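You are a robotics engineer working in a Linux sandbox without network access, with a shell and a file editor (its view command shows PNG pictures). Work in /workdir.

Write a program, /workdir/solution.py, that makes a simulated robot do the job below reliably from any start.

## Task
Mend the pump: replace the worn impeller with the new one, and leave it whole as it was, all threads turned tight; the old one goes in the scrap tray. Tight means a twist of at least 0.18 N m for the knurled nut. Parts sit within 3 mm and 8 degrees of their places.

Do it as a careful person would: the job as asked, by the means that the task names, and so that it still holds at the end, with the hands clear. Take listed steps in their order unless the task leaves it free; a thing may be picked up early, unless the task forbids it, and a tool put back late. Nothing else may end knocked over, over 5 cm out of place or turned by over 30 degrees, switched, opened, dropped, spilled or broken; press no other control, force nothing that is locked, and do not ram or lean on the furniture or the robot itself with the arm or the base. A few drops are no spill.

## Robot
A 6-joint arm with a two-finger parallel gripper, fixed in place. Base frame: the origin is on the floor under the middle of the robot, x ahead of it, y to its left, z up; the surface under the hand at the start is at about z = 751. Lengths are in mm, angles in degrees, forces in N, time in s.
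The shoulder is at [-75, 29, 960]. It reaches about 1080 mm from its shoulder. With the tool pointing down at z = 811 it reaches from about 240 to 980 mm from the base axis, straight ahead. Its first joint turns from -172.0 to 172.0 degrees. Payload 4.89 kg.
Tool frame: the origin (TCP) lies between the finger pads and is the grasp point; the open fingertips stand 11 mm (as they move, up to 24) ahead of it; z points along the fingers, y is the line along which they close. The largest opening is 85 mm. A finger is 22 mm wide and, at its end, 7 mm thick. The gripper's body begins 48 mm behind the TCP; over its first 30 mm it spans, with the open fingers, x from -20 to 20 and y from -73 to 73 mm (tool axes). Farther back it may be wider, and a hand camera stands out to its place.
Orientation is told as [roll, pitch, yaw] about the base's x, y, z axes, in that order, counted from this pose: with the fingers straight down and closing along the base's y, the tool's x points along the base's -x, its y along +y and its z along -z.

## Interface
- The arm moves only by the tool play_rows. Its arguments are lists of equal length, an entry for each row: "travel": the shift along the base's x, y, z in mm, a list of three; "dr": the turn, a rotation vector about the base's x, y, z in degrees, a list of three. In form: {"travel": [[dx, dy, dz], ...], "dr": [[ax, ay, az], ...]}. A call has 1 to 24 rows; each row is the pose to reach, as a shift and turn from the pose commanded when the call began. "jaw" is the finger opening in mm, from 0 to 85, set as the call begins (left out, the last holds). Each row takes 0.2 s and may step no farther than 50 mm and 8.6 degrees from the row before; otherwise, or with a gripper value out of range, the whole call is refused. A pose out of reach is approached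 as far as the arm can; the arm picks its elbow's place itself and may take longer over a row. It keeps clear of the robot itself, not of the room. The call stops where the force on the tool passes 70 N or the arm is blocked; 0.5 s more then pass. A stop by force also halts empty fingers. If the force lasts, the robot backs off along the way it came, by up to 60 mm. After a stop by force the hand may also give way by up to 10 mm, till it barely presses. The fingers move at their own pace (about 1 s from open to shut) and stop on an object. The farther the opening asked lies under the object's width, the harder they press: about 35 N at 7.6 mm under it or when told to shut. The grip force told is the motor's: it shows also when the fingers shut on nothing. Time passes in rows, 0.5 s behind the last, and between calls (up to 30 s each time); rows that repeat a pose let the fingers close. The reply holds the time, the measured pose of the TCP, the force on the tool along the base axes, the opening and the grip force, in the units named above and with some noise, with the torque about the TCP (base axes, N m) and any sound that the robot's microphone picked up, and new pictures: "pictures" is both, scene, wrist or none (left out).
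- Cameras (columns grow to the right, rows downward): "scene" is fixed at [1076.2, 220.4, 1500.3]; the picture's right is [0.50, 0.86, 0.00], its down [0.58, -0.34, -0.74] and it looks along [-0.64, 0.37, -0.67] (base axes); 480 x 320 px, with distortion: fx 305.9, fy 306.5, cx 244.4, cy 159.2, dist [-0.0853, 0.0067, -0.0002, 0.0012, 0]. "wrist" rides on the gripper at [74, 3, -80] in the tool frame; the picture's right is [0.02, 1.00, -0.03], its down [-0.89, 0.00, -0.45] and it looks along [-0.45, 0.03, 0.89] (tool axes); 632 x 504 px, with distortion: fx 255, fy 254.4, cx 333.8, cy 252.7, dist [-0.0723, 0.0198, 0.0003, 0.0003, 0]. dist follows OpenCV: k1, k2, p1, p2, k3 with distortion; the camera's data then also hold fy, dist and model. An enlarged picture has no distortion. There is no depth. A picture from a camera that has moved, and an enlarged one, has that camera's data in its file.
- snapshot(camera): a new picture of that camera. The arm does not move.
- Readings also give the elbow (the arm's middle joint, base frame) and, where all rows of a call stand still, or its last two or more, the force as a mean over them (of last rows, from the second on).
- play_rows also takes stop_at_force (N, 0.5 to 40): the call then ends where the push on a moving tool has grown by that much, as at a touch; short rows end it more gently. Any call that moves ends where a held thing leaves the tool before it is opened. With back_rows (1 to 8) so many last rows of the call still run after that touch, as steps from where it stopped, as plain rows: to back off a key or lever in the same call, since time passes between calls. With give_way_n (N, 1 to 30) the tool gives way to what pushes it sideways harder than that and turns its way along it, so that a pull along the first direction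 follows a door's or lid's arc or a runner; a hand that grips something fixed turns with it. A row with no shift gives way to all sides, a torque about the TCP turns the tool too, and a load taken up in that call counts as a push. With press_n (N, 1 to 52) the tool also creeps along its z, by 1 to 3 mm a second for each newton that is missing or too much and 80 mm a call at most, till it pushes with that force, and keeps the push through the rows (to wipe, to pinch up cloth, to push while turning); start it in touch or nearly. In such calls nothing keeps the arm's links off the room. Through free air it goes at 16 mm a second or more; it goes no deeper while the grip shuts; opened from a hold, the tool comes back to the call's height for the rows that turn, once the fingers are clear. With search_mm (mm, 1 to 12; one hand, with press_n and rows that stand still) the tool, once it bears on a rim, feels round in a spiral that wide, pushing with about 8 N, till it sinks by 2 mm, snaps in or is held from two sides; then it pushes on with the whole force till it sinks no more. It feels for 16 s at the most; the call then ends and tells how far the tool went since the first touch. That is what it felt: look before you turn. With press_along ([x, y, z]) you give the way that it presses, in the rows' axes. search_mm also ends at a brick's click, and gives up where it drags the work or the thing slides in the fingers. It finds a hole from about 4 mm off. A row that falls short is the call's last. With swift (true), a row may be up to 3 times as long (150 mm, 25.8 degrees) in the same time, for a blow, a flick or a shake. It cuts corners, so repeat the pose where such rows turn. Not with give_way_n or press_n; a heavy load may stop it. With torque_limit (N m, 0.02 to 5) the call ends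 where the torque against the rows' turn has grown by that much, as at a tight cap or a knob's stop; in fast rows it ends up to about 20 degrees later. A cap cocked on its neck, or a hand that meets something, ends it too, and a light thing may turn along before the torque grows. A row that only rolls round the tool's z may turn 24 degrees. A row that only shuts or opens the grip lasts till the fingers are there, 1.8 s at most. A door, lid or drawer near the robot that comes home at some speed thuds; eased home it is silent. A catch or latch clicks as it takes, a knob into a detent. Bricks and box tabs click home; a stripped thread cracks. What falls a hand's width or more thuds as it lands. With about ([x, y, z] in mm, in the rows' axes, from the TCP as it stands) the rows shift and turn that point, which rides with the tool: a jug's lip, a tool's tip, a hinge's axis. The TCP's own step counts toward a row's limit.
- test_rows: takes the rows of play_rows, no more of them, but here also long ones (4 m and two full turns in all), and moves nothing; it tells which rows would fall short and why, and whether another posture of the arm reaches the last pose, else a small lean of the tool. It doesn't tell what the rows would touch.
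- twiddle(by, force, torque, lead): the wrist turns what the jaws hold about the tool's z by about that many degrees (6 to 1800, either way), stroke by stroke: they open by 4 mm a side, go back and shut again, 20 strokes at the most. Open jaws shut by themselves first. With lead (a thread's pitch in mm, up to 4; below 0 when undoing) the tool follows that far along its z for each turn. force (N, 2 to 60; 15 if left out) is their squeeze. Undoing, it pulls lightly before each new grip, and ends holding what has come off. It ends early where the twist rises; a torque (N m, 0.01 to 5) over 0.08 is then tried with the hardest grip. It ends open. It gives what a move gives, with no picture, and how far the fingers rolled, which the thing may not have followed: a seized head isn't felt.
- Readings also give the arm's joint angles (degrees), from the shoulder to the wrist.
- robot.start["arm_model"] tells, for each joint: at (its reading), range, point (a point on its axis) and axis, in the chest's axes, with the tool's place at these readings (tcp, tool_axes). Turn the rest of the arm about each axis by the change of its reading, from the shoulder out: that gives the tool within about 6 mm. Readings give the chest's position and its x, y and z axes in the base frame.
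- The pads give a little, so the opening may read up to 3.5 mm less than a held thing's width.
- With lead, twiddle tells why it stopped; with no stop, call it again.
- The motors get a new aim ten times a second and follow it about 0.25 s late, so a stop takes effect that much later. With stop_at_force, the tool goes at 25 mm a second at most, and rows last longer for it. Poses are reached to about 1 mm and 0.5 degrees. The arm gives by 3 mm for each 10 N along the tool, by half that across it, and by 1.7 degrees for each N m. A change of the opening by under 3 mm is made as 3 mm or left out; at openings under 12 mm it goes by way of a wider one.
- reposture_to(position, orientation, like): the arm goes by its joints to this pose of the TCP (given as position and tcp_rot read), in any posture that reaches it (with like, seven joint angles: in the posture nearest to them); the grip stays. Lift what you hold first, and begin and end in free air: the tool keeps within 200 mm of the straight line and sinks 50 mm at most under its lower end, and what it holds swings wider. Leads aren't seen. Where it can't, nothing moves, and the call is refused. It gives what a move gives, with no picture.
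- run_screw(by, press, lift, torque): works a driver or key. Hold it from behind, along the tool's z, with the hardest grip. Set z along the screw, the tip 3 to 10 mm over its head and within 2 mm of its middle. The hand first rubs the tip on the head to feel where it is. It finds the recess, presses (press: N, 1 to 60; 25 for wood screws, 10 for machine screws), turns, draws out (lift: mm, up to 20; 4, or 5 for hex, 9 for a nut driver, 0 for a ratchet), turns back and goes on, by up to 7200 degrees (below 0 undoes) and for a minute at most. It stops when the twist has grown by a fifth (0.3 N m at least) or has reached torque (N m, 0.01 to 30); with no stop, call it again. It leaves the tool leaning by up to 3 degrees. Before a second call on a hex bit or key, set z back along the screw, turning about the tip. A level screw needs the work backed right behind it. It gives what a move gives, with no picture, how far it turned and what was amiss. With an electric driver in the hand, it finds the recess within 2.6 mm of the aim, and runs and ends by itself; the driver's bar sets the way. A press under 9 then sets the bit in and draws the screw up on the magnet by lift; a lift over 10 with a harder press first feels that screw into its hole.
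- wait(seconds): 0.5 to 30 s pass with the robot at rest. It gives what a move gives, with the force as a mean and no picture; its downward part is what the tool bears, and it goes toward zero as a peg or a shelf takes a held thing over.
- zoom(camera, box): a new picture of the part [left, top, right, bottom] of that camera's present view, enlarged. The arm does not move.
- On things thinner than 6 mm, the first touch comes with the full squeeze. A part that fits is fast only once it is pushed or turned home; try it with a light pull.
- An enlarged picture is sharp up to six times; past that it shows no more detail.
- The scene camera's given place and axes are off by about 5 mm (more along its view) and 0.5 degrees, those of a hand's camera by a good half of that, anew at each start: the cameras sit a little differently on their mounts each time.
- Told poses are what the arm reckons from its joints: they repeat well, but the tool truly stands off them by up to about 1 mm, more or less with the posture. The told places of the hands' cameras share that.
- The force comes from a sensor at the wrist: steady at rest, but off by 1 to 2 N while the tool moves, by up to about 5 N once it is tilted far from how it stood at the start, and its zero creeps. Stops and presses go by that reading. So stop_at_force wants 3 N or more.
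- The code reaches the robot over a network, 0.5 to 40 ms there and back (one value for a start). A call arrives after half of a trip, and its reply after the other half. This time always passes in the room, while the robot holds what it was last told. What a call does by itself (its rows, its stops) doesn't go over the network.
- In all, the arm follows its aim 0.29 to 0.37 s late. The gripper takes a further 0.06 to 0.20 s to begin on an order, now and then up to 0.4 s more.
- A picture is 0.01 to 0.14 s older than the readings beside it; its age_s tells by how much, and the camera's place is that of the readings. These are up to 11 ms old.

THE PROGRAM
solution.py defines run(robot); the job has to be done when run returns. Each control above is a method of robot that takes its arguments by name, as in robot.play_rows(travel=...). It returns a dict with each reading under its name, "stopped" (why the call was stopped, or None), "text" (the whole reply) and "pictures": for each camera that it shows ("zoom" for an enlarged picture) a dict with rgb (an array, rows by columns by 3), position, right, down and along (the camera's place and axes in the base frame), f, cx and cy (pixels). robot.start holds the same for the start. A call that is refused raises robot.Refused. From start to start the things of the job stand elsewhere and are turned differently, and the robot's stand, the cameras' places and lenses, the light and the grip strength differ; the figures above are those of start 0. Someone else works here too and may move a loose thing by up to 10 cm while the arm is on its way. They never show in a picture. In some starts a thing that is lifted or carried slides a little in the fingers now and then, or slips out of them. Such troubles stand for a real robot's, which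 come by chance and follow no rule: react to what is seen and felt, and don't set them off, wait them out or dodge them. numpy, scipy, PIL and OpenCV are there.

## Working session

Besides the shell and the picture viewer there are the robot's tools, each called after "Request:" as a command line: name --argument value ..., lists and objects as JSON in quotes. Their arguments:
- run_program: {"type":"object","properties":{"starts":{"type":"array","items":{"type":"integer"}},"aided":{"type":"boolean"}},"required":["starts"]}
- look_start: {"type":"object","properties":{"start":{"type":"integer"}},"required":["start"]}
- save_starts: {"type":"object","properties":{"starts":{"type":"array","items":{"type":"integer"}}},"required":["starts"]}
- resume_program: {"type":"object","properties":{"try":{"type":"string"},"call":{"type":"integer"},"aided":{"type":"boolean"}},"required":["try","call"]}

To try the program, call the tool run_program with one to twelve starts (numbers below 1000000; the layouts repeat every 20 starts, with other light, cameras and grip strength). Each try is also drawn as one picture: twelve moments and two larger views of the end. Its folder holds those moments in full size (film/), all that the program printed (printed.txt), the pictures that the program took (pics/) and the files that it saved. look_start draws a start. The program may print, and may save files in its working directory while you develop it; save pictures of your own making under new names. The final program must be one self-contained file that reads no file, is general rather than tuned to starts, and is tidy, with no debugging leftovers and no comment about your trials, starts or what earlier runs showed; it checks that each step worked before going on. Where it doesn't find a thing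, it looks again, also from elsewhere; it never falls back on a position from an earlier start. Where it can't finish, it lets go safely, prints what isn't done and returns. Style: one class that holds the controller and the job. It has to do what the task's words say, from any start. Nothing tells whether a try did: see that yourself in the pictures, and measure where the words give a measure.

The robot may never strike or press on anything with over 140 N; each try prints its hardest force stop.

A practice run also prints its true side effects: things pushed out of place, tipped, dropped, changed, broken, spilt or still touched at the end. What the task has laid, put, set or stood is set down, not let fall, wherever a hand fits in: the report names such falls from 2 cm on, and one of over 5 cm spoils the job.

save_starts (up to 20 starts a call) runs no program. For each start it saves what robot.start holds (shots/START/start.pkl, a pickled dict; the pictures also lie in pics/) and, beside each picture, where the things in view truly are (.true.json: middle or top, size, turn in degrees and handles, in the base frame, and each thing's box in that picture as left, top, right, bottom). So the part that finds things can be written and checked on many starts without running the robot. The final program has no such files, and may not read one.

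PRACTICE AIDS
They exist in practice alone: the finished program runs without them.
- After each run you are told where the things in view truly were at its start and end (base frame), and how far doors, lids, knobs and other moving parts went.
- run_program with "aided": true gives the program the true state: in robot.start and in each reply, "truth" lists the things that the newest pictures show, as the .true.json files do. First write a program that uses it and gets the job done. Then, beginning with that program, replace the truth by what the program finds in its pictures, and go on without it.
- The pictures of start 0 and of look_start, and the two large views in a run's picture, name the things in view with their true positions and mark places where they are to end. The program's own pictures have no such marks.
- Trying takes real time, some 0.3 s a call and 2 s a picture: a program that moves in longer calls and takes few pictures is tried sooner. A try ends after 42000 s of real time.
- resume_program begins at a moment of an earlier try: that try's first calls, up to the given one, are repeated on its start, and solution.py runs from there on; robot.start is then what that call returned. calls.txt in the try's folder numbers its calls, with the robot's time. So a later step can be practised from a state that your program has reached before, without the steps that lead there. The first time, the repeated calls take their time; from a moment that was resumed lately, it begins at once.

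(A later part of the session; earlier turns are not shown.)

```bash
cd /workdir && grep -n "attempt" runs/010_start8/log.txt; awk '/attempt screw on nut 2/{f=1} f{print; n++} n>135{exit}' runs/010_start8/log.txt | cut -c1-290
```

```text
1:> attempt find the pump 
49:> attempt find the new impeller and the tray 
69:> attempt take off nut 1 
148:> attempt take off nut 2 
226:> attempt take off nut 3 
311:> attempt take off the cover 
365:> attempt put the worn impeller in the tray 
434:> attempt fit the new impeller 
564:> attempt put the cover back 
635:> attempt screw on nut 1 
768:> attempt screw on nut 2 
1931:> attempt let go 
> attempt screw on nut 2 
> put_on_stud second nut
> fetch second nut
> find second nut
  c506 t 697.2 1 [0. 0. 0.] [0. 0. 0.] {'jaw': 51.87785305119034} -> [610.4, 600.5, 973.2] [0.1, -0.1, 37.9] j 0.0 F [-1.1, -0.3, -0.4] Tz 0.02 gap 52.4 0.1 
  c507 t 699.6 8 [  86.8 -178.9  -10.9] [ -0.1   0.  -14.5]  -> [697.5, 420.8, 962.1] [0.2, -0.2, 23.3] j -0.1 F [-0.1, -0.6, -0.6] Tz 0.0 gap 52.4 0.1 
> sight second nut 
  c508 t 700.4 1 [0. 0. 0.] [0. 0. 0.]  -> [697.4, 421.0, 962.0] [0.1, -0.1, 23.4] j 0.0 F [0.1, -0.6, -0.5] Tz -0.01 gap 52.4 0.1 
  c509 zoom pic 67 [261, 115, 367, 199]
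    fit pic 67 n 100 [678.54 414.34 754.83] yaw -175.1 tilt 2.1 share 0.76 0.0s
< sight second nut [678.54 414.34 754.83] yaw -175.1 tilt 2.1 ERR [-0.2   0.15  3.61] yaw 0.0 tilt 0
> grasp second nut
  c510 t 701.5 1 [0. 0. 0.] [0. 0. 0.] {'jaw': 43.87785305119034} -> [697.4, 421.0, 962.0] [0.1, -0.1, 23.4] j 0.0 F [0.0, -0.8, -0.4] Tz -0.01 gap 44.5 0.1 
  c511 t 703.4 6 [ -18.9   -6.7 -144.4] [-0.1  0.1 -3.5]  -> [678.7, 414.5, 817.7] [0.1, 0.1, 19.9] j 3.5 F [-0.6, -0.8, -0.2] Tz 0.03 gap 44.5 0.1 
> sight second nut 
  c512 t 704.2 1 [0. 0. 0.] [0. 0. 0.]  -> [678.5, 414.5, 817.3] [0.1, 0.1, 19.9] j 3.5 F [-0.9, -0.9, -0.2] Tz 0.03 gap 44.5 0.1 
  c513 zoom pic 68 [256, 201, 371, 293]
    fit pic 68 n 100 [678.59 413.46 753.3 ] yaw -175.1 tilt 0.1 share 0.89 0.0s
< sight second nut [678.59 413.46 753.3 ] yaw -175.1 tilt 0.1 ERR [-0.4  -0.53  2.09] yaw -0.0 tilt 0
  c514 t 705.3 2 [  0.1  -1.  -19. ] [-0.1 -0.1  0. ]  -> [679.1, 413.7, 798.4] [0.1, 0.1, 19.9] j 3.4 F [-1.0, -1.1, -0.6] Tz 0.0 gap 44.5 0.0 
  c515 t 706.1 1 [-0.5 -0.2 -0.1] [-0.1 -0.1  0. ]  -> [677.7, 413.4, 798.5] [0.1, 0.1, 19.9] j 3.5 F [-0.2, -0.7, -0.2] Tz 0.01 gap 44.5 0.0 
  c516 t 707.0 1 [ 0.9  0.1 -0.2] [-0.1 -0.1  0. ]  -> [678.9, 413.7, 798.4] [-0.3, -0.2, 19.9] j 3.6 F [0.1, -0.8, -1.2] Tz 0.02 gap 44.5 0.0 
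  c517 t 708.6 5 [ -0.3  -0.2 -17.3] [0.2 0.3 0. ] {'stop_at_force': 5} -> [678.7, 413.8, 781.3] [0.1, 0.1, 19.9] j 3.4 F [-0.6, -0.9, -0.1] Tz 0.02 gap 44.5 0.1 
  c518 t 709.8 1 [0. 0. 0.] [0. 0. 0.] {'jaw': 0} -> [678.3, 413.4, 781.2] [0.2, 0.1, 19.9] j 3.4 F [0.0, 0.4, 2.0] Tz 0.0 gap 26.0 37.0 
  c519 t 711.0 3 [ 0.  0. 25.] [0. 0. 0.]  -> [678.6, 413.2, 805.9] [0.1, 0.2, 19.9] j 3.4 F [-0.7, -0.7, -1.0] Tz -0.02 gap 26.0 36.5 
> check_hold
> sight second nut 
  c520 t 711.8 1 [0. 0. 0.] [0. 0. 0.]  -> [678.9, 413.3, 805.9] [0.1, 0.1, 19.9] j 3.4 F [-0.6, -0.6, -1.0] Tz -0.02 gap 26.0 36.3 
  c521 zoom pic 69 [250, 233, 376, 333]
    fit pic 69 n 100 [679.17 413.14 777.3 ] yaw -175.1 tilt 0.2 share 0.87 0.0s
< sight second nut [679.17 413.14 777.3 ] yaw -175.1 tilt 0.2 ERR [0.14 0.16 2.1 ] yaw 0.0 tilt 0
< check_hold slid 0.72 in_hand [-0.25 -0.29 28.6 ] yaw 15.0 tilt 179.6
> sight_pump
  c522 t 713.7 6 [  0.    0.  156.4] [0. 0. 0.]  -> [678.3, 413.1, 962.0] [0.1, 0.2, 19.9] j 3.4 F [0.1, -0.8, -0.6] Tz 0.0 gap 26.0 36.8 
  c523 t 716.3 9 [-47.8 202.6  10.3] [ 0.  -0.2 18.1]  -> [630.3, 615.9, 972.4] [-0.1, -0.4, 38.0] j 0.0 F [-0.6, -0.7, -0.8] Tz 0.01 gap 26.0 36.7 
  c524 t 717.1 1 [0. 0. 0.] [0. 0. 0.]  -> [630.3, 615.9, 972.2] [-0.1, -0.4, 38.0] j 0.1 F [-0.7, -0.7, -1.0] Tz 0.01 gap 26.0 37.1 
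  c525 zoom pic 70 [95, 0, 537, 352]
    fit pic 70 n 242 [582.99 578.63 881.38] yaw -10.8 tilt 0.0 share 0.69 0.0s
< sight_pump [583.02 578.66 881.38] yaw -10.9 tilt 0.0 lifts [-1.07  6.9   7.  ]
  c526 t 718.9 5 [-109.2  -58.6  -10.2] [-0.1  0.8  2. ]  -> [521.5, 557.4, 962.2] [0.2, 0.3, 40.1] j -0.5 F [-0.3, -0.8, -0.6] Tz -0.01 gap 26.0 37.1 
  c527 t 719.7 1 [0. 0. 0.] [0. 0. 0.]  -> [521.7, 557.1, 962.2] [0.3, 0.4, 40.1] j -0.5 F [-0.2, -0.6, -0.6] Tz -0.01 gap 26.0 37.0 
  c528 zoom pic 71 [261, 193, 366, 277]
    fit pic 71 n 56 [520.62 556.75 881.38] yaw 0.0 tilt 0.0 share 0.76 0.0s
> line_up  12.929624805459406 
  c529 t 720.6 1 [ -1.3  -0.3 -14.2] [ 0.1 -0.1 -0.1]  -> [520.4, 556.9, 947.9] [0.3, 0.4, 40.1] j -0.4 F [-0.1, -1.1, -0.2] Tz 0.02 gap 26.0 36.8 
> check_hold
> sight second nut 
  c530 t 721.4 1 [0. 0. 0.] [0. 0. 0.]  -> [520.5, 556.8, 948.0] [0.3, 0.4, 40.1] j -0.4 F [0.1, -1.3, -0.2] Tz 0.03 gap 26.0 36.8 
  c531 zoom pic 72 [251, 233, 376, 333]
    fit pic 72 n 100 [520.37 556.51 919.92] yaw -154.9 tilt 0.4 share 0.77 0.0s
< sight second nut [520.37 556.51 919.92] yaw -154.9 tilt 0.4 ERR [-0.59 -0.45  2.71] yaw -0.0 tilt 0
< check_hold slid 0.62 in_hand [ 0.09 -0.29 28.08] yaw 15.0 tilt 179.7
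  c532 t 722.5 2 [  0.1   0.1 -12.5] [ 0.3 -0.3 -0.1]  -> [520.4, 556.8, 935.9] [0.4, 0.0, 39.6] j 0.0 F [-0.3, 0.0, -1.1] Tz 0.02 gap 26.0 36.6 
  c533 t 723.3 1 [ 0.2  0.1 -0.4] [-0.1 -0.   0.4]  -> [520.4, 556.8, 935.7] [0.4, -0.1, 40.1] j -0.6 F [-0.2, -0.3, -0.8] Tz 0.0 gap 26.0 36.7 
> check_hold
> sight second nut 
  c534 t 724.1 1 [0. 0. 0.] [0. 0. 0.]  -> [520.4, 556.8, 935.7] [0.4, -0.1, 40.1] j -0.5 F [-0.3, -0.1, -0.9] Tz 0.0 gap 26.0 36.8 
  c535 zoom pic 73 [250, 233, 376, 333]
    fit pic 73 n 100 [520.58 556.96 907.18] yaw -154.9 tilt 0.4 share 0.80 0.0s
< sight second nut [520.58 556.96 907.18] yaw -154.9 tilt 0.4 ERR [-0.46 -0.08  1.97] yaw -0.0 tilt 0
< check_hold slid 0.53 in_hand [-0.19 -0.19 28.52] yaw 15.0 tilt 179.6
> lower_onto  8.929624805459406
  c536 t 726.8 12 [  0.2  -0.1 -17.7] [-0.3  0.3 -0.1] {'stop_at_force': 5} -> [520.4, 556.5, 922.2] [0.3, 0.5, 40.1] j -0.5 F [-0.6, -0.8, 0.3] Tz -0.01 gap 26.0 36.7 stopped in row 11: the force on the tool changed by as much as was asked; the commanded pose now lies on the row's line, a
  c537 t 728.1 1 [0. 0. 0.] [0. 0. 0.] {'jaw': 41.87785305119034} -> [520.4, 556.5, 922.2] [0.3, 0.4, 40.1] j -0.5 F [-0.8, -0.4, 0.1] Tz -0.01 gap 42.4 0.0 
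> run_down second nut
  c538 t 729.5 1 [0. 0. 0.] [0. 0. 0.] {'jaw': 39.87785305119034} -> [520.4, 556.6, 922.2] [0.3, 0.5, 40.1] j -0.5 F [-0.6, -0.5, 0.2] Tz -0.01 gap 39.1 0.0 
  c539 t 731.5 7 [-0. -0. -0.] [  1.6   0.3 159.5]  -> [520.5, 556.9, 922.0] [-0.2, -1.1, -160.4] j -160.0 F [-0.1, -0.9, 0.2] Tz 0.01 gap 39.1 0.1 
  c540 t 732.5 1 [0.8 0.3 0.3] [ 0.2 -1.1  0. ]  -> [521.6, 557.3, 922.7] [0.0, 0.5, -160.5] j -159.7 F [0.0, -1.7, -0.6] Tz 0.01 gap 39.1 0.0 
  c541 t 733.3 1 [-0.3 -0.1 -0.4] [-0.2  0.5  0.1]  -> [521.1, 557.8, 922.5] [-0.1, -0.2, -160.5] j -159.8 F [-0.1, -1.6, -0.5] Tz -0.01 gap 39.1 0.1 
  c542 t 734.1 1 [ 0.2 -0.6 -0.2] [-0.  -0.2  0.1]  -> [521.5, 556.5, 922.7] [-0.1, -0.2, -160.5] j -159.9 F [0.3, -0.4, -0.5] Tz 0.0 gap 39.1 0.2 
  c543 t 735.6 1 [0. 0. 0.] [0. 0. 0.] {'jaw': 0} -> [521.2, 557.1, 921.9] [0.2, 0.1, -160.5] j -159.7 F [-0.9, 1.7, 0.6] Tz 0.01 gap 27.9 36.7 
  c544 t 739.9 14 [ 0. -0. -1.] [   0.9   -0.9 -320. ] {'torque_limit': 0.1, 'press_n': 4} -> [521.2, 557.3, 920.7] [0.0, -0.1, -120.5] j 160.3 F [-2.3, -0.3, 3.8] Tz 0.03 gap 27.9 37.1 
  c545 t 741.5 1 [0. 0. 0.] [0. 0. 0.] {'jaw': 39.87785305119034} -> [521.2, 557.3, 920.7] [-0.1, -0.1, -120.7] j 160.4 F [-0.1, -1.2, -0.5] Tz 0.01 gap 40.1 0.1 
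  c546 t 745.0 14 [-0. -0. -0.] [  0.8   0.2 320.4]  -> [521.1, 556.7, 918.9] [0.5, -0.1, -159.8] j -160.4 F [-0.4, -0.9, -0.4] Tz 0.01 gap 40.1 0.0 
  c547 t 745.8 1 [0.2 0.5 2.4] [ 0.5  0.1 -0. ]  -> [521.9, 557.4, 920.9] [-0.2, 0.0, -159.8] j -160.6 F [-0.1, -1.3, 0.2] Tz -0.01 gap 40.1 0.1 
  c548 t 746.6 1 [-0.6 -0.2  0.4] [-0.2 -0.1 -0. ]  -> [521.4, 556.5, 922.1] [-0.2, 0.0, -159.8] j -160.6 F [0.1, -1.1, -0.1] Tz -0.03 gap 40.1 0.0 
  c549 t 747.4 1 [-0.1  0.7 -0.8] [-0.2 -0.1 -0. ]  -> [521.0, 557.9, 920.8] [-0.2, 0.0, -159.8] j -160.4 F [-0.2, -0.9, -0.6] Tz 0.01 gap 40.1 0.0 
  c550 t 748.6 1 [0. 0. 0.] [0. 0. 0.] {'jaw': 0} -> [521.1, 557.1, 920.9] [-0.1, 0.0, -159.9] j -160.4 F [1.6, -2.0, -0.4] Tz 0.0 gap 27.6 36.6 
  c551 t 753.7 14 [-0.  0. -1.] [  -0.2    0.5 -320. ] {'torque_limit': 0.1} -> [520.8, 557.5, 919.9] [0.2, 0.2, -120.0] j 159.8 F [-0.4, -1.3, 0.1] Tz 0.04 gap 27.6 36.8 
  c552 t 754.7 1 [0. 0. 0.] [0. 0. 0.] {'jaw': 39.87785305119034} -> [520.8, 557.5, 919.9] [0.2, 0.2, -120.1] j 159.9 F [-0.8, -1.1, 0.1] Tz 0.01 gap 39.5 0.1 
  c553 t 758.1 14 [ 0.  0. -0.] [ -1.5  -0.4 319.9]  -> [520.7, 557.7, 919.8] [0.1, 0.2, -159.9] j -160.3 F [-0.3, -1.1, 0.0] Tz 0.0 gap 39.5 0.0 
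  c554 t 758.9 1 [ 0.6 -0.5  0.5] [0.  0.2 0. ]  -> [521.8, 557.0, 920.2] [0.0, 0.2, -160.1] j -160.2 F [0.2, -1.0, 0.1] Tz 0.0 gap 39.5 0.2 
  c555 t 759.8 1 [-0.5  0.2  0.1] [-0.1  0.2  0.2]  -> [520.9, 557.4, 920.2] [-0.4, -0.1, -160.1] j -160.3 F [0.3, -0.6, -0.3] Tz 0.01 gap 39.5 0.1 
  c556 t 761.0 1 [0. 0. 0.] [0. 0. 0.] {'jaw': 0} -> [521.2, 557.3, 920.2] [0.0, -0.5, -159.6] j -160.8 F [0.5, -2.5, -0.6] Tz 0.03 gap 27.2 36.8 
  c557 t 764.4 14 [-0. -0. -1.] [  -2.6   -1.  -320. ] {'torque_limit': 0.1} -> [520.7, 557.3, 919.1] [-0.4, 0.0, -119.8] j 159.4 F [-0.2, -1.4, -0.1] Tz 0.03 gap 26.0 37.0 
  c558 t 765.6 1 [0. 0. 0.] [0. 0. 0.] {'jaw': 39.87785305119034} -> [520.7, 557.3, 919.2] [-0.4, 0.0, -119.8] j 159.4 F [0.1, -0.7, -0.1] Tz 0.01 gap 40.5 0.0 
  c559 t 769.1 14 [-0.  0. -0.] [  1.9  -1.1 319.4]  -> [520.7, 557.6, 919.6] [-0.1, -0.5, -160.5] j -159.9 F [-0.4, -0.8, -0.6] Tz 0.01 gap 40.5 0.0 
  c560 t 769.9 1 [ 0.6 -0.4 -0.2] [ 0.1 -0.5  0. ]  -> [521.6, 557.0, 919.5] [-0.5, -0.1, -160.5] j -160.0 F [0.0, -0.9, -0.6] Tz 0.02 gap 40.5 0.0 
  c561 t 770.7 1 [-0.3  0.2 -0.1] [-0.4 -0.3  0. ]  -> [521.6, 557.1, 919.5] [-0.1, 0.2, -160.5] j -159.8 F [0.0, -0.9, -0.7] Tz 0.02 gap 40.5 0.0 
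  c562 t 772.1 1 [0. 0. 0.] [0. 0. 0.] {'jaw': 0} -> [521.5, 557.4, 919.8] [0.2, -0.1, -160.5] j -159.7 F [-0.7, 1.3, 0.6] Tz 0.02 gap 26.0 37.3 
  c563 t 775.6 14 [-0. -0. -1.] [  -0.2   -1.2 -320. ] {'torque_limit': 0.1} -> [521.2, 557.7, 919.0] [-0.1, 0.3, -120.5] j 160.1 F [-2.3, 0.3, 3.0] Tz 0.04 gap 26.0 36.6 
  c564 t 776.6 1 [0. 0. 0.] [0. 0. 0.] {'jaw': 39.87785305119034} -> [521.2, 557.4, 918.5] [0.4, 0.3, -120.5] j 160.3 F [-0.7, -0.6, -0.1] Tz 0.05 gap 40.5 0.2 
  c565 t 780.0 14 [ 0.  0. -0.] [ -2.8  -0.3 320.3]  -> [521.3, 557.1, 918.1] [-0.2, 0.1, -160.1] j -160.3 F [0.0, -0.5, -0.7] Tz 0.02 gap 40.5 0.1 
  c566 t 781.4 1 [0. 0. 0.] [0. 0. 0.] {'jaw': 0} -> [521.3, 557.1, 918.2] [-0.2, 0.1, -160.1] j -160.2 F [-0.7, -0.2, -0.3] Tz 0.02 gap 26.0 37.0 
  c567 t 785.6 14 [ 0.  0. -1.] [   0.1    1.2 -320. ] {'torque_limit': 0.1} -> [521.2, 557.6, 917.5] [-0.1, 0.3, -120.2] j 159.9 F [-1.0, -1.1, -0.3] Tz 0.05 gap 26.0 36.9 
  c568 t 787.1 1 [0. 0. 0.] [0. 0. 0.] {'jaw': 39.87785305119034} -> [521.1, 557.6, 917.5] [-0.1, 0.3, -120.2] j 159.9 F [-0.6, -1.5, -0.2] Tz 0.03 gap 40.5 0.1 
  c569 t 790.6 14 [ 0.  0. -0.] [ -0.4  -1.7 319.9]  -> [521.1, 557.7, 917.1] [-0.1, 0.1, -160.1] j -160.2 F [-0.5, -1.0, -0.3] Tz 0.0 gap 40.5 0.1 
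  c570 t 791.4 1 [ 0.2 -0.5  0.3] [-0.1  0.1 -0. ]  -> [521.3, 556.2, 917.8] [-0.1, 0.0, -160.1] j -160.3 F [-0.8, -0.9, -0.4] Tz -0.02 gap 40.5 0.0 
  c571 t 792.2 1 [-0.   1.  -0.4] [-0.1 -0.  -0. ]  -> [521.0, 557.4, 916.9] [-0.1, 0.0, -160.1] j -160.2 F [-0.1, -0.4, -0.5] Tz -0.01 gap 40.5 0.1 
  c572 t 793.1 1 [ 0.3 -0.2  0.5] [-0.1 -0.  -0. ]  -> [521.6, 556.9, 917.8] [-0.1, 0.0, -160.1] j -160.2 F [0.2, -0.7, -0.1] Tz 0.0 gap 40.5 0.2 
  c573 t 794.5 1 [0. 0. 0.] [0. 0. 0.] {'jaw': 0} -> [521.5, 557.3, 918.0] [-0.1, 0.0, -160.1] j -160.2 F [-0.6, 1.4, 0.0] Tz 0.02 gap 26.0 37.2 
  c574 t 797.9 14 [-0.  0. -1.] [  -0.2    0.5 -320. ] {'torque_limit': 0.1} -> [521.5, 557.9, 917.0] [0.1, 0.2, -120.4] j 160.1 F [-2.6, 1.0, 2.1] Tz 0.06 gap 26.0 36.9 
  c575 t 799.1 1 [0. 0. 0.] [0. 0. 0.] {'jaw': 39.87785305119034} -> [521.8, 557.6, 916.7] [0.1, 0.2, -120.4] j 160.1 F [-1.4, -0.8, -0.8] Tz 0.03 gap 40.5 0.2 
  c576 t 802.6 14 [ 0.  0. -0.] [ -1.   -0.7 320.1]  -> [521.6, 557.8, 916.8] [-0.1, 0.1, -159.8] j -160.5 F [0.0, -0.8, -0.6] Tz 0.02 gap 40.5 0.0 
  c577 t 803.4 1 [-0.3 -0.6 -0.4] [-0.1  0.1 -0. ]  -> [521.8, 556.4, 916.0] [-0.1, 0.1, -160.0] j -160.4 F [0.0, -0.7, -0.4] Tz 0.0 gap 40.5 0.1 
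  c578 t 804.2 1 [-0.5  0.8  0.4] [-0.1  0.1  0.2]  -> [521.3, 557.7, 916.9] [-0.1, 0.1, -160.0] j -160.2 F [-0.4, -1.2, -0.1] Tz 0.01 gap 40.5 0.0 
  c579 t 805.0 1 [-0.  -0.5 -0.5] [-0.1  0.1  0.2]  -> [521.0, 556.9, 915.7] [0.2, -0.3, -160.0] j -160.2 F [-0.5, -0.7, 0.2] Tz 0.02 gap 40.5 0.1 
  c580 t 806.5 1 [0. 0. 0.] [0. 0. 0.] {'jaw': 0} -> [520.9, 556.9, 915.8] [0.2, -0.3, -159.5] j -160.7 F [-0.7, -0.1, 0.2] Tz 0.01 gap 26.0 36.7 
  c581 t 810.7 14 [-0.  -0.  -0.9] [  -1.1   -1.6 -311.4] {'torque_limit': 0.1} -> [520.8, 556.7, 915.3] [-0.2, 0.1, -111.0] j 150.7 F [-0.7, 0.2, -0.4] Tz 0.02 gap 26.0 36.5 
  c582 t 811.7 1 [0. 0. 0.] [0. 0. 0.] {'jaw': 39.87785305119034} -> [520.8, 556.7, 915.3] [-0.2, 0.1, -111.0] j 150.7 F [-0.6, 0.7, -0.5] Tz 0.0 gap 40.5 0.0 
  c583 t 815.1 14 [-0.  0. -0.] [  0.8  -0.9 310.7]  -> [520.5, 556.8, 915.4] [-0.1, -0.1, -160.3] j -160.0 F [0.0, -0.1, -0.2] Tz 0.01 gap 40.5 0.2 
  c584 t 816.0 1 [0.8 0.4 0.1] [-0.1 -0.1  0. ]  -> [522.1, 557.2, 915.3] [-0.1, -0.1, -160.5] j -159.9 F [-0.6, -0.8, -0.2] Tz 0.0 gap 40.5 0.0 
  c585 t 816.8 1 [-0.8  0.   0.2] [-0.1 -0.1  0.2]  -> [521.3, 557.9, 915.6] [-0.1, 0.0, -160.5] j -159.8 F [-0.3, -1.0, -0.8] Tz 0.02 gap 40.5 0.1 
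  c586 t 817.6 1 [-0.  -0.7 -0.1] [-0.1 -0.   0.2]  -> [520.7, 557.1, 915.3] [0.2, -0.4, -160.0] j -160.3 F [-0.7, -0.8, 0.1] Tz 0.01 gap 40.5 0.0 
  c587 t 819.0 1 [0. 0. 0.] [0. 0. 0.] {'jaw': 0} -> [520.6, 557.1, 915.4] [0.2, -0.5, -159.9] j -160.3 F [-0.6, -0.6, -0.1] Tz 0.02 gap 26.0 36.6 
  c588 t 824.9 24 [-0.  -0.  -0.5] [  -1.2   -1.  -167.1] {'torque_limit': 0.1} -> [521.9, 557.1, 915.1] [0.3, 0.7, 33.0] j 6.5 F [-1.9, -0.6, -0.2] Tz 0.03 gap 26.0 36.7 stopped in row 24: the torque grew by the amount asked; the commanded pose is now the measured one
> twist_up second nut 0.17
  c589 t 826.3 1 [0. 0. 0.] [0. 0. 0.] {'jaw': 39.87785305119034} -> [521.9, 557.1, 915.1] [0.3, 0.7, 33.0] j 6.5 F [-1.3, -1.1, -0.4] Tz 0.01 gap 40.5 0.1 
  c590 t 827.1 1 [-0.6  0.1 -0.1] [ 0.1 -0.8  0. ]  -> [521.5, 557.0, 914.9] [0.0, 0.0, 33.1] j 6.6 F [-0.2, -0.4, -0.5] Tz 0.03 gap 40.5 0.1 
  c591 t 828.6 1 [0. 0. 0.] [0. 0. 0.] {'jaw': 0} -> [521.5, 557.0, 914.9] [0.0, 0.0, 33.1] j 6.6 F [0.3, -0.8, -0.3] Tz 0.03 gap 26.0 36.6 
  c592 t 829.4 1 [0. 0. 0.] [0. 0. 0.]  -> [521.5, 557.0, 914.9] [0.0, 0.0, 33.1] j 6.6 F [0.0, -0.6, -0.4] Tz 0.03 gap 26.0 37.1 
  c593 t 830.2 1 [0. 0. 0.] [0. 0. 0.]  -> [521.5, 557.0, 914.9] [0.0, 0.0, 33.0] j 6.6 F [0.2, -0.8, -0.3] Tz 0.05 gap 26.0 36.3 
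  c594 t 831.0 1 [0. 0. 0.] [0. 0. 0.]  -> [521.5, 557.0, 914.9] [0.0, 0.0, 33.0] j 6.6 F [0.0, -0.6, -0.6] Tz 0.03 gap 26.0 37.0 
  c595 t 831.9 1 [ 0.  0. -0.] [ 0.  0. -2.]  -> [521.5, 557.0, 914.9] [0.0, 0.0, 31.3] j 8.4 F [-0.3, -0.8, 0.3] Tz 0.17 gap 26.0 36.4 
  c596 t 832.7 1 [ 0.  0. -0.] [ 0.  0. -2.]  -> [521.5, 557.0, 914.9] [0.0, 0.0, 29.5] j 10.2 F [-0.4, -1.1, -0.1] Tz 0.15 gap 26.0 36.7 
  c597 t 833.5 1 [ 0.  0. -0.] [ 0.  0. -2.]  -> [521.5, 557.0, 914.9] [0.0, 0.0, 27.5] j 12.2 F [-1.1, -0.4, 0.0] Tz 0.2 gap 26.0 36.9 
  c598 t 834.3 1 [ 0.  0. -0.] [ 0.  0. -2.]  -> [521.5, 557.0, 914.9] [0.0, 0.0, 25.6] j 14.1 F [-0.3, -0.2, -0.3] Tz 0.25 gap 26.0 36.6 
< twist_up True
  c599 t 835.5 1 [0. 0. 0.] [0. 0. 0.] {'jaw': 41.87785305119034} -> [521.4, 557.0, 914.9] [0.0, 0.0, 25.1] j 14.6 F [-0.5, -0.4, -0.1] Tz 0.03 gap 42.4 0.0 
  c600 t 836.8 3 [ 0.  0. 25.] [0. 0. 0.]  -> [521.2, 557.2, 940.1] [0.0, 0.0, 25.1] j 14.6 F [-0.7, -0.8, 0.1] Tz 0.01 gap 42.4 0.1 
> sight_pump
  c601 t 837.6 1 [ 0.   0.  22.2] [0. 0. 0.]  -> [521.1, 557.4, 962.2] [0.0, 0.0, 25.1] j 14.6 F [-0.7, -0.5, -1.0] Tz 0.01 gap 42.4 0.1 
  c602 t 839.0 4 [89.5 42.8 10.1] [ 0.   0.  12.9]  -> [610.8, 600.1, 972.4] [0.0, 0.2, 37.8] j 0.2 F [-0.6, -0.6, -0.5] Tz 0.01 gap 42.4 0.0 
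  c603 t 839.9 1 [0. 0. 0.] [0. 0. 0.]  -> [610.6, 599.9, 972.1] [-0.1, 0.2, 37.8] j 0.2 F [-0.5, -0.5, 0.0] Tz 0.0 gap 42.4 0.1 
  c604 zoom pic 74 [122, 20, 509, 328]
    fit pic 74 n 256 [583.51 578.76 881.38] yaw -11.0 tilt 0.0 share 0.66 0.0s
```

```bash
cd /workdir && for s in 0 3 8 17; do echo == $s; grep -h "< sight_pump\|< survey\|^! " runs/010_start$s/log.txt | cut -c1-160 | head -34; done
```

```text
== 0
< survey mount [ 2.34 -3.18 -1.31 -0.29  0.02 -0.1 ] scale 1.0003 pump [578.55 613.38 868.76] yaw -12.6 tilt 0.0 table 750.3
< sight_pump [578.69 613.5  868.76] yaw -12.6 tilt 0.0 lifts [0.57 1.29 1.06]
< sight_pump [578.65 613.11 868.76] yaw -12.6 tilt 0.0 lifts [7.   1.33 1.07]
! unscrew the second nut slipped out of the fingers
! find the second nut is nowhere to be seen
! fetch the second nut is nowhere to be seen
! find the second nut is nowhere to be seen
! fetch the second nut is nowhere to be seen
! find the second nut is nowhere to be seen
! fetch the second nut is nowhere to be seen
! find the second nut is nowhere to be seen
! fetch the second nut is nowhere to be seen
! find the second nut is nowhere to be seen
! fetch the second nut is nowhere to be seen
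== 3
< survey mount [-2.64  0.2   3.51  0.03 -0.24 -0.21] scale 1.1266 pump [504.21 625.94 889.63] yaw 16.4 tilt 0.0 table 757.4
< sight_pump [504.19 626.04 889.63] yaw 16.5 tilt 0.0 lifts [1.44 0.86 1.25]
< sight_pump [504.11 625.94 889.63] yaw 16.5 tilt 0.0 lifts [6.77 0.78 1.17]
< sight_pump [504.29 626.25 889.63] yaw 16.4 tilt 0.0 lifts [6.77 7.   1.21]
< sight_pump [504.13 626.41 889.63] yaw 16.6 tilt 0.0 lifts [6.77 7.   7.  ]
< sight_pump [504.07 626.44 889.63] yaw 16.4 tilt 0.0 lifts [6.77 7.   7.  ]
< sight_pump [504.37 626.23 889.63] yaw 16.7 tilt 0.0 lifts [6.77 7.   7.  ]
< sight_pump [504.69 626.5  889.63] yaw 16.5 tilt 0.0 lifts [6.77 7.   7.  ]
< sight_pump [504.85 626.47 889.63] yaw 16.8 tilt 0.0 lifts [6.77 7.   7.  ]
< sight_pump [504.86 626.4  889.63] yaw 16.8 tilt 0.0 lifts [6.77 7.   7.  ]
< sight_pump [504.87 626.01 889.63] yaw 16.6 tilt 0.0 lifts [0.44 7.   7.  ]
< sight_pump [504.86 625.83 889.63] yaw 16.5 tilt 0.0 lifts [0.29 7.   7.  ]
< sight_pump [505.27 625.84 889.63] yaw 16.4 tilt 0.0 lifts [0.35 0.16 7.  ]
< sight_pump [505.19 625.95 889.63] yaw 16.4 tilt 0.0 lifts [0.5  0.16 7.  ]
< sight_pump [505.25 626.21 889.63] yaw 16.4 tilt 0.0 lifts [ 0.3   0.02 -0.27]
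< sight_pump [504.95 626.03 889.63] yaw 16.4 tilt 0.0 lifts [ 0.43  0.01 -0.17]
< sight_pump [505.2  625.92 889.63] yaw 16.4 tilt 0.0 lifts [ 0.49  0.36 -0.28]
< sight_pump [505.23 626.09 889.63] yaw 16.2 tilt 0.0 lifts [ 0.25 -0.04 -0.28]
== 8
< survey mount [ 2.55  2.66 -6.53 -0.27 -0.03  0.31] scale 1.0890 pump [582.2  578.09 881.38] yaw -10.9 tilt 0.0 table 753.2
< sight_pump [582.04 577.7  881.38] yaw -10.9 tilt 0.0 lifts [ 1.3   1.42 -0.13]
< sight_pump [582.15 577.58 881.38] yaw -10.8 tilt 0.0 lifts [ 7.    1.56 -0.2 ]
< sight_pump [582.21 577.58 881.38] yaw -10.6 tilt 0.0 lifts [7.   6.9  0.07]
< sight_pump [582.1  577.17 881.38] yaw -10.6 tilt 0.0 lifts [7.  6.9 7. ]
< sight_pump [581.93 577.53 881.38] yaw -10.5 tilt 0.0 lifts [7.  6.9 7. ]
! fetch the new impeller slipped out of the fingers
< sight_pump [582.04 577.68 881.38] yaw -10.3 tilt 0.0 lifts [7.  6.9 7. ]
< sight_pump [582.18 577.99 881.38] yaw -10.5 tilt 0.0 lifts [7.  6.9 7. ]
< sight_pump [582.6  578.   881.38] yaw -10.8 tilt 0.0 lifts [7.  6.9 7. ]
< sight_pump [582.92 578.38 881.38] yaw -10.7 tilt 0.0 lifts [7.  6.9 7. ]
< sight_pump [583.25 578.74 881.38] yaw -10.9 tilt 0.0 lifts [-0.86  6.9   7.  ]
< sight_pump [583.02 578.66 881.38] yaw -10.9 tilt 0.0 lifts [-1.07  6.9   7.  ]
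< sight_pump [583.48 578.71 881.38] yaw -10.9 tilt 0.0 lifts [-0.74  1.87  7.  ]
< sight_pump [583.4  578.45 881.38] yaw -11.0 tilt 0.0 lifts [-0.78  2.05  7.  ]
< sight_pump [583.88 578.6  881.38] yaw -10.9 tilt 0.0 lifts [-1.1  7.   7. ]
< sight_pump [584.43 578.71 881.38] yaw -11.1 tilt 0.0 lifts [-0.78  1.95  7.  ]
< sight_pump [584.31 579.15 881.38] yaw -11.0 tilt 0.0 lifts [-0.71  2.53  7.  ]
< sight_pump [584.88 579.3  881.38] yaw -11.1 tilt 0.0 lifts [-0.97  7.    7.  ]
< sight_pump [585.47 579.54 881.38] yaw -11.4 tilt 0.0 lifts [-0.41  1.79  7.  ]
< sight_pump [585.53 579.42 881.38] yaw -11.4 tilt 0.0 lifts [-0.83  1.9   7.  ]
< sight_pump [586.24 579.74 881.38] yaw -11.4 tilt 0.0 lifts [-1.13  7.    7.  ]
< sight_pump [586.73 579.76 881.38] yaw -11.5 tilt 0.0 lifts [-0.77  1.81  7.  ]
< sight_pump [586.71 579.84 881.38] yaw -11.5 tilt 0.0 lifts [-0.82  2.01  7.  ]
< sight_pump [587.38 580.03 881.38] yaw -11.5 tilt 0.0 lifts [-1.27  7.    7.  ]
< sight_pump [587.56 580.12 881.38] yaw -11.5 tilt 0.0 lifts [-0.54  2.12  7.  ]
< sight_pump [587.69 580.06 881.38] yaw -11.5 tilt 0.0 lifts [-0.65  2.59  7.  ]
< sight_pump [588.33 580.06 881.38] yaw -11.5 tilt 0.0 lifts [-1.17  7.    7.  ]
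< sight_pump [588.9  580.39 881.38] yaw -11.6 tilt 0.0 lifts [-0.63  2.01  7.  ]
< sight_pump [588.87 580.42 881.38] yaw -11.6 tilt 0.0 lifts [-0.61  2.46  7.  ]
== 17
< survey mount [ 1.02 -0.89 -2.96  0.12  0.19 -0.32] scale 1.0050 pump [645.95 536.43 872.79] yaw -18.2 tilt 0.0 table 753.8
< sight_pump [645.9  536.4  872.79] yaw -18.1 tilt 0.0 lifts [0.64 0.07 1.65]
! set_down the first nut slipped out of the fingers
< sight_pump [645.86 536.42 872.79] yaw -18.1 tilt 0.0 lifts [6.86 0.22 1.73]
< sight_pump [645.99 536.32 872.79] yaw -18.0 tilt 0.0 lifts [6.86 7.   1.55]
< sight_pump [646.12 536.16 872.79] yaw -17.8 tilt 0.0 lifts [6.86 7.   6.88]
< sight_pump [646.4  536.34 872.79] yaw -17.8 tilt 0.0 lifts [6.86 7.   6.88]
< sight_pump [646.29 536.44 872.79] yaw -18.0 tilt 0.0 lifts [6.86 7.   6.88]
< sight_pump [646.46 536.61 872.79] yaw -17.7 tilt 0.0 lifts [6.86 7.   6.88]
< sight_pump [646.52 536.39 872.8 ] yaw -18.0 tilt 0.0 lifts [6.86 7.   6.88]
< sight_pump [646.46 536.03 872.8 ] yaw -17.8 tilt 0.0 lifts [6.86 7.   6.88]
< sight_pump [646.13 535.97 872.8 ] yaw -18.2 tilt 0.0 lifts [1.41 7.   6.88]
< sight_pump [646.23 535.95 872.8 ] yaw -18.2 tilt 0.0 lifts [1.28 7.   6.88]
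! sight_pump the first nut slipped out of the fingers
! put_on_stud the first nut slipped out of the fingers
! find the first nut is nowhere to be seen
! fetch the first nut is nowhere to be seen
! put_on_stud the first nut is nowhere to be seen
! find the first nut is nowhere to be seen
! fetch the first nut is nowhere to be seen
! put_on_stud the first nut is nowhere to be seen
! find the first nut is nowhere to be seen
! fetch the first nut is nowhere to be seen
! put_on_stud the first nut is nowhere to be seen
! find the first nut is nowhere to be seen
! fetch the first nut is nowhere to be seen
! put_on_stud the first nut is nowhere to be seen
```

```bash
cd /workdir && sed -n 922,985p runs/010_start17/log.txt | cut -c1-220; ls runs/010_start17/film; for s in 0 3 8 17; do echo == $s; grep -h "< sight .*ERR" runs/010_start$s/log.txt | sed 's/.*sight //; s/\[.*ERR//' | head -24 | paste - - | cut -c1-200; done
```

```text
> back_off
  c627 t 866.0 2 [ 0.   0.  17.2] [0. 0. 0.]  -> [665.3, 593.7, 951.1] [-0.2, 0.3, -164.7] j -160.0 F [-0.1, -1.3, -1.2] Tz -0.02 gap 24.0 38.8 
> put_on_stud first nut
> fetch first nut
> check_hold
> sight first nut 
  c628 t 866.9 1 [0. 0. 0.] [0. 0. 0.]  -> [665.2, 593.6, 951.2] [-0.2, 0.3, -164.7] j -160.0 F [0.1, -1.1, -1.4] Tz -0.02 gap 24.0 38.7 
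  c629 zoom pic 76 [270, 243, 402, 349]
    fit pic 76 n 100 [665.49 593.96 922.14] yaw -0.1 tilt 1.0 share 0.89 0.0s
< sight first nut [665.49 593.96 922.14] yaw -0.1 tilt 1.0 ERR [-0.62  0.87  1.26] yaw 0.0 tilt 1
< check_hold slid 1.51 in_hand [ 0.23 -0.17 29.06] yaw 15.4 tilt 179.3
> sight_pump
  c630 t 869.1 7 [ 0.  0. -0.] [   0.7    0.8 -160. ]  -> [665.4, 593.5, 951.1] [0.3, -0.4, 35.8] j -0.5 F [-0.3, -1.0, -1.0] Tz -0.02 gap 24.0 39.0 
  c631 t 870.3 2 [ 31.3 -25.1  10.2] [-0.5  0.2 -3.1]  -> [696.6, 568.7, 961.5] [0.2, 0.2, 32.4] j 0.3 F [-0.4, -0.6, -0.2] Tz -0.02 gap 0.0 16.4 heard: thud | stopped in row 2: the held thing left the tool; the commande
! sight_pump the first nut slipped out of the fingers
! put_on_stud the first nut slipped out of the fingers
> back_off
  c632 t 871.6 1 [0. 0. 0.] [0. 0. 0.] {'jaw': 14.0} -> [696.6, 568.7, 961.5] [0.2, 0.2, 32.4] j 0.3 F [-0.8, -0.5, -0.1] Tz -0.02 gap 14.0 0.0 
  c633 t 872.4 1 [0. 0. 0.] [0. 0. 0.]  -> [696.6, 568.7, 961.5] [0.2, 0.2, 32.4] j 0.3 F [-0.6, -0.6, -0.3] Tz -0.03 gap 14.0 0.0 
> put_on_stud first nut
> fetch first nut
> find first nut
  c634 t 873.9 1 [0. 0. 0.] [0. 0. 0.] {'jaw': 49.72854882844514} -> [696.6, 568.7, 961.5] [0.2, 0.2, 32.4] j 0.3 F [-0.7, -1.0, -0.2] Tz -0.02 gap 50.0 0.1 
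  c635 t 875.4 1 [0. 0. 0.] [0. 0. 0.] {'jaw': 85.0} -> [696.6, 568.7, 961.5] [0.2, 0.2, 32.4] j 0.3 F [-0.3, -0.6, -0.2] Tz -0.02 gap 84.8 0.0 
  c636 t 876.5 2 [ 7.   0.1 29.8] [-0.1 -0.3  0.3]  -> [703.4, 568.3, 991.1] [0.1, 0.1, 33.0] j -0.5 F [-0.2, -1.0, -0.6] Tz -0.02 gap 84.8 0.1 
  c637 t 877.3 1 [0. 0. 0.] [0. 0. 0.]  -> [703.4, 568.4, 990.9] [0.1, 0.1, 32.9] j -0.5 F [-0.1, -1.0, -0.8] Tz -0.02 gap 84.8 0.0 
  c638 snapshot pic 77 
> sight first nut 
  c639 t 878.3 1 [0. 0. 0.] [0. 0. 0.]  -> [703.4, 568.4, 990.9] [0.1, 0.1, 32.9] j -0.5 F [0.1, -1.1, -0.8] Tz -0.02 gap 84.8 0.2 
  c640 zoom pic 78 [395, 161, 501, 245]
    fit pic 78 n 100 [659.41 687.63 768.75] yaw -0.0 tilt 0.8 share 0.15 0.0s
< sight first nut None 
> sight first nut 
  c641 t 879.2 1 [0. 0. 0.] [0. 0. 0.]  -> [703.4, 568.4, 990.9] [0.1, 0.1, 32.9] j -0.5 F [0.1, -0.9, -0.8] Tz -0.02 gap 84.8 0.0 
  c642 zoom pic 79 [330, 173, 435, 257]
    fit pic 79 n 100 [710.81 635.69 768.66] yaw -0.0 tilt 0.3 share 0.08 0.0s
< sight first nut None 
> sight first nut 
  c643 t 880.2 1 [0. 0. 0.] [0. 0. 0.]  -> [703.4, 568.4, 990.9] [0.1, 0.1, 32.9] j -0.5 F [0.1, -1.1, -0.8] Tz -0.02 gap 84.8 0.1 
  c644 zoom pic 80 [385, 202, 491, 286]
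    fit pic 80 n 100 [710.58 710.47 768.19] yaw 0.0 tilt 1.1 share 0.31 0.0s
< sight first nut None 
> sight first nut 
  c645 t 881.1 1 [0. 0. 0.] [0. 0. 0.]  -> [703.4, 568.4, 990.9] [0.1, 0.1, 32.9] j -0.5 F [-0.1, -1.1, -0.8] Tz -0.02 gap 84.8 0.0 
  c646 zoom pic 81 [388, 205, 494, 289]
    fit pic 81 n 100 [711.9  713.12 763.81] yaw -0.0 tilt 0.3 share 0.30 0.0s
< sight first nut None 
> sight first nut 
  c647 t 882.1 1 [0. 0. 0.] [0. 0. 0.]  -> [703.4, 568.4, 990.9] [0.1, 0.1, 32.9] j -0.5 F [0.1, -1.1, -0.6] Tz -0.02 gap 84.8 0.1 
  c648 zoom pic 82 [313, 190, 419, 274]
    fit pic 82 n 100 [736.84 633.45 753.49] yaw -0.0 tilt 0.2 share 0.09 0.0s
< sight first nut None 
  c649 t 884.2 7 [ 101.7 -140.1    0.4] [ -0.   -0.1 -11.5]  -> [805.5, 428.2, 991.7] [-0.2, -0.1, 21.3] j -0.3 F [-0.3, -0.6, -0.1] Tz -0.02 gap 84.8 0.0 
  c650 t 885.1 1 [0. 0. 0.] [0. 0. 0.]  -> [805.5, 428.3, 991.5] [-0.1, -0.1, 21.1] j -0.1 F [-0.6, -0.7, -0.3] Tz -0.01 gap 84.8 0.2 
  c651 snapshot pic 83 
> sight first nut 
  c652 t 886.1 1 [0. 0. 0.] [0. 0. 0.]  -> [805.5, 428.4, 991.6] [-0.1, -0.1, 21.1] j -0.1 F [-0.6, -0.8, -0.2] Tz -0.01 gap 84.8 0.1 
  c653 zoom pic 84 [437, 117, 542, 201]
    fit pic 84 n 100 [736.01 571.85 753.69] yaw -0.0 tilt 1.8 share 0.25 0.0s
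< sight first nut None 
> sight first nut 
  c654 t 887.0 1 [0. 0. 0.] [0. 0. 0.]  -> [805.5, 428.4, 991.6] [-0.1, -0.1, 21.1] j -0.1 F [-0.3, -0.8, -0.1] Tz -0.01 gap 84.8 0.1 
  c655 zoom pic 85 [433, 108, 539, 192]
    fit pic 85 n 100 [735.89 567.02 763.63] yaw -0.0 tilt 1.9 share 0.23 0.0s
00_0s.png
01_31s.png
02_83s.png
03_119s.png
04_169s.png
05_236s.png
06_371s.png
07_514s.png
08_636s.png
09_747s.png
10_919s.png
11_1070s.png
== 0
new impeller  [-0.62 -0.28  0.16] yaw -0.3 tilt 0	first nut  [-0.05 -0.4  -0.26] yaw -0.0 tilt 0
first nut  [-0.43 -0.69 -0.01] yaw 0.0 tilt 0	
== 3
new impeller  [-0.51  0.18  2.79] yaw 0.3 tilt 0	first nut  [-0.49  0.16  0.51] yaw -0.0 tilt 0
first nut  [-0.06  0.41  1.22] yaw 0.0 tilt 0	second nut  [-0.43  0.41  0.96] yaw 0.0 tilt 0
second nut  [-0.25 -0.16  1.71] yaw -0.0 tilt 0	third nut  [0.16 0.12 1.26] yaw -0.0 tilt 0
third nut  [-0.34 -0.36  1.52] yaw -0.0 tilt 0	cover  [ 0.05 -0.57  0.43] yaw -0.4 tilt 0
cover  [ 0.08 -0.68  0.5 ] yaw -0.3 tilt 0	cover  [-0.53 -0.13  0.94] yaw 0.4 tilt 0
worn impeller  [0.16 0.34 0.39] yaw -0.5 tilt 0	worn impeller  [0.32 0.29 0.49] yaw -0.5 tilt 0
worn impeller  [-0.1   0.3   1.07] yaw 0.1 tilt 0	worn impeller  [0.66 0.55 1.14] yaw -0.0 tilt 0
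worn impeller  [0.44 0.69 1.31] yaw -0.0 tilt 0	new impeller  [-0.39  0.42  1.65] yaw 0.2 tilt 0
new impeller  [-0.25  0.3   1.36] yaw 0.4 tilt 0	new impeller  [-0.31  0.58  0.2 ] yaw 0.2 tilt 0
new impeller  [-0.39  0.15  1.2 ] yaw -0.2 tilt 0	new impeller  [-1.51 -0.22  2.3 ] yaw 0.8 tilt 0
new impeller  [-0.59  0.24  0.99] yaw -0.0 tilt 0	new impeller  [-0.53 -0.27  0.8 ] yaw -0.2 tilt 0
new impeller  [-0.41 -0.24  0.58] yaw -0.2 tilt 0	new impeller  [0.09 0.12 0.96] yaw -0.2 tilt 0
== 8
new impeller  [0.32 0.82 2.27] yaw 0.2 tilt 0	first nut  [-0.64 -0.12  1.64] yaw -0.0 tilt 0
first nut  [-0.15  0.04  1.63] yaw -0.0 tilt 0	second nut  [-0.29 -0.26  2.56] yaw -0.0 tilt 1
second nut  [-0.16 -0.4   1.97] yaw 0.0 tilt 0	third nut  [-0.03  0.23  1.8 ] yaw -0.0 tilt 0
third nut  [-0.2  -0.26  1.53] yaw 0.0 tilt 0	cover  [-0.14 -0.13  1.69] yaw 0.4 tilt 0
cover  [-0.44 -0.12  1.71] yaw -0.1 tilt 0	cover  [-0.59  0.07  2.07] yaw -0.2 tilt 0
worn impeller  [0.01 0.56 1.09] yaw 0.3 tilt 0	worn impeller  [-1.81 -0.73  4.75] yaw 0.3 tilt 0
worn impeller  [-0.47  0.12  2.07] yaw 0.4 tilt 0	worn impeller  [-0.01 -0.15  1.81] yaw 0.2 tilt 0
worn impeller  [-0.04  0.08  2.02] yaw 0.1 tilt 0	new impeller  [0.11 0.43 1.89] yaw 0.2 tilt 0
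new impeller  [0.27 0.4  1.69] yaw 0.2 tilt 0	new impeller  [-0.08  0.38  2.77] yaw 0.3 tilt 0
new impeller  [0.17 0.34 1.67] yaw 0.3 tilt 0	new impeller  [-0.53  0.21  1.59] yaw 0.2 tilt 0
new impeller  [-0.49  0.19  2.04] yaw 0.3 tilt 1	new impeller  [-0.79 -0.15  2.81] yaw 0.3 tilt 1
new impeller  [-0.92  0.01  2.2 ] yaw -0.1 tilt 0	new impeller  [-0.54  0.15  1.42] yaw 0.2 tilt 0
== 17
new impeller  [-0.7   1.18  0.03] yaw -0.3 tilt 0	first nut  [-1.99  0.28 10.27] yaw 0.0 tilt 0
first nut  [-1.09  0.    1.8 ] yaw 0.0 tilt 0	first nut  [0.15 0.72 0.25] yaw -0.0 tilt 0
first nut  [0.21 0.43 0.77] yaw 0.0 tilt 0	first nut  [-0.4   0.55  1.18] yaw -0.0 tilt 0
second nut  [-0.67 -0.18  1.2 ] yaw -0.0 tilt 0	second nut  [-0.5   0.71  1.06] yaw 0.0 tilt 0
third nut  [0.58 1.18 0.6 ] yaw -0.0 tilt 0	third nut  [-0.18  0.4   1.24] yaw 0.0 tilt 0
cover  [0.09 0.66 0.34] yaw 0.3 tilt 0	cover  [ 0.05  0.56 -0.31] yaw 0.0 tilt 0
cover  [-0.33  0.73  0.71] yaw -0.0 tilt 0	worn impeller  [ 0.47  0.47 -0.  ] yaw 0.0 tilt 0
worn impeller  [0.52 0.64 0.14] yaw 0.1 tilt 0	worn impeller  [-0.41  0.58  1.26] yaw 0.6 tilt 0
worn impeller  [0.09 0.59 0.14] yaw 0.3 tilt 0	worn impeller  [-0.21  0.48 -0.03] yaw 0.3 tilt 0
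new impeller  [-0.65  1.01  0.35] yaw -0.2 tilt 0	new impeller  [-0.39  0.76  0.92] yaw -0.2 tilt 0
new impeller  [0.05 0.7  0.7 ] yaw -0.2 tilt 0	new impeller  [0.18 0.69 0.8 ] yaw -0.5 tilt 1
new impeller  [0.54 1.52 1.15] yaw 0.4 tilt 0	new impeller  [0.41 1.34 0.71] yaw 0.5 tilt 0
```

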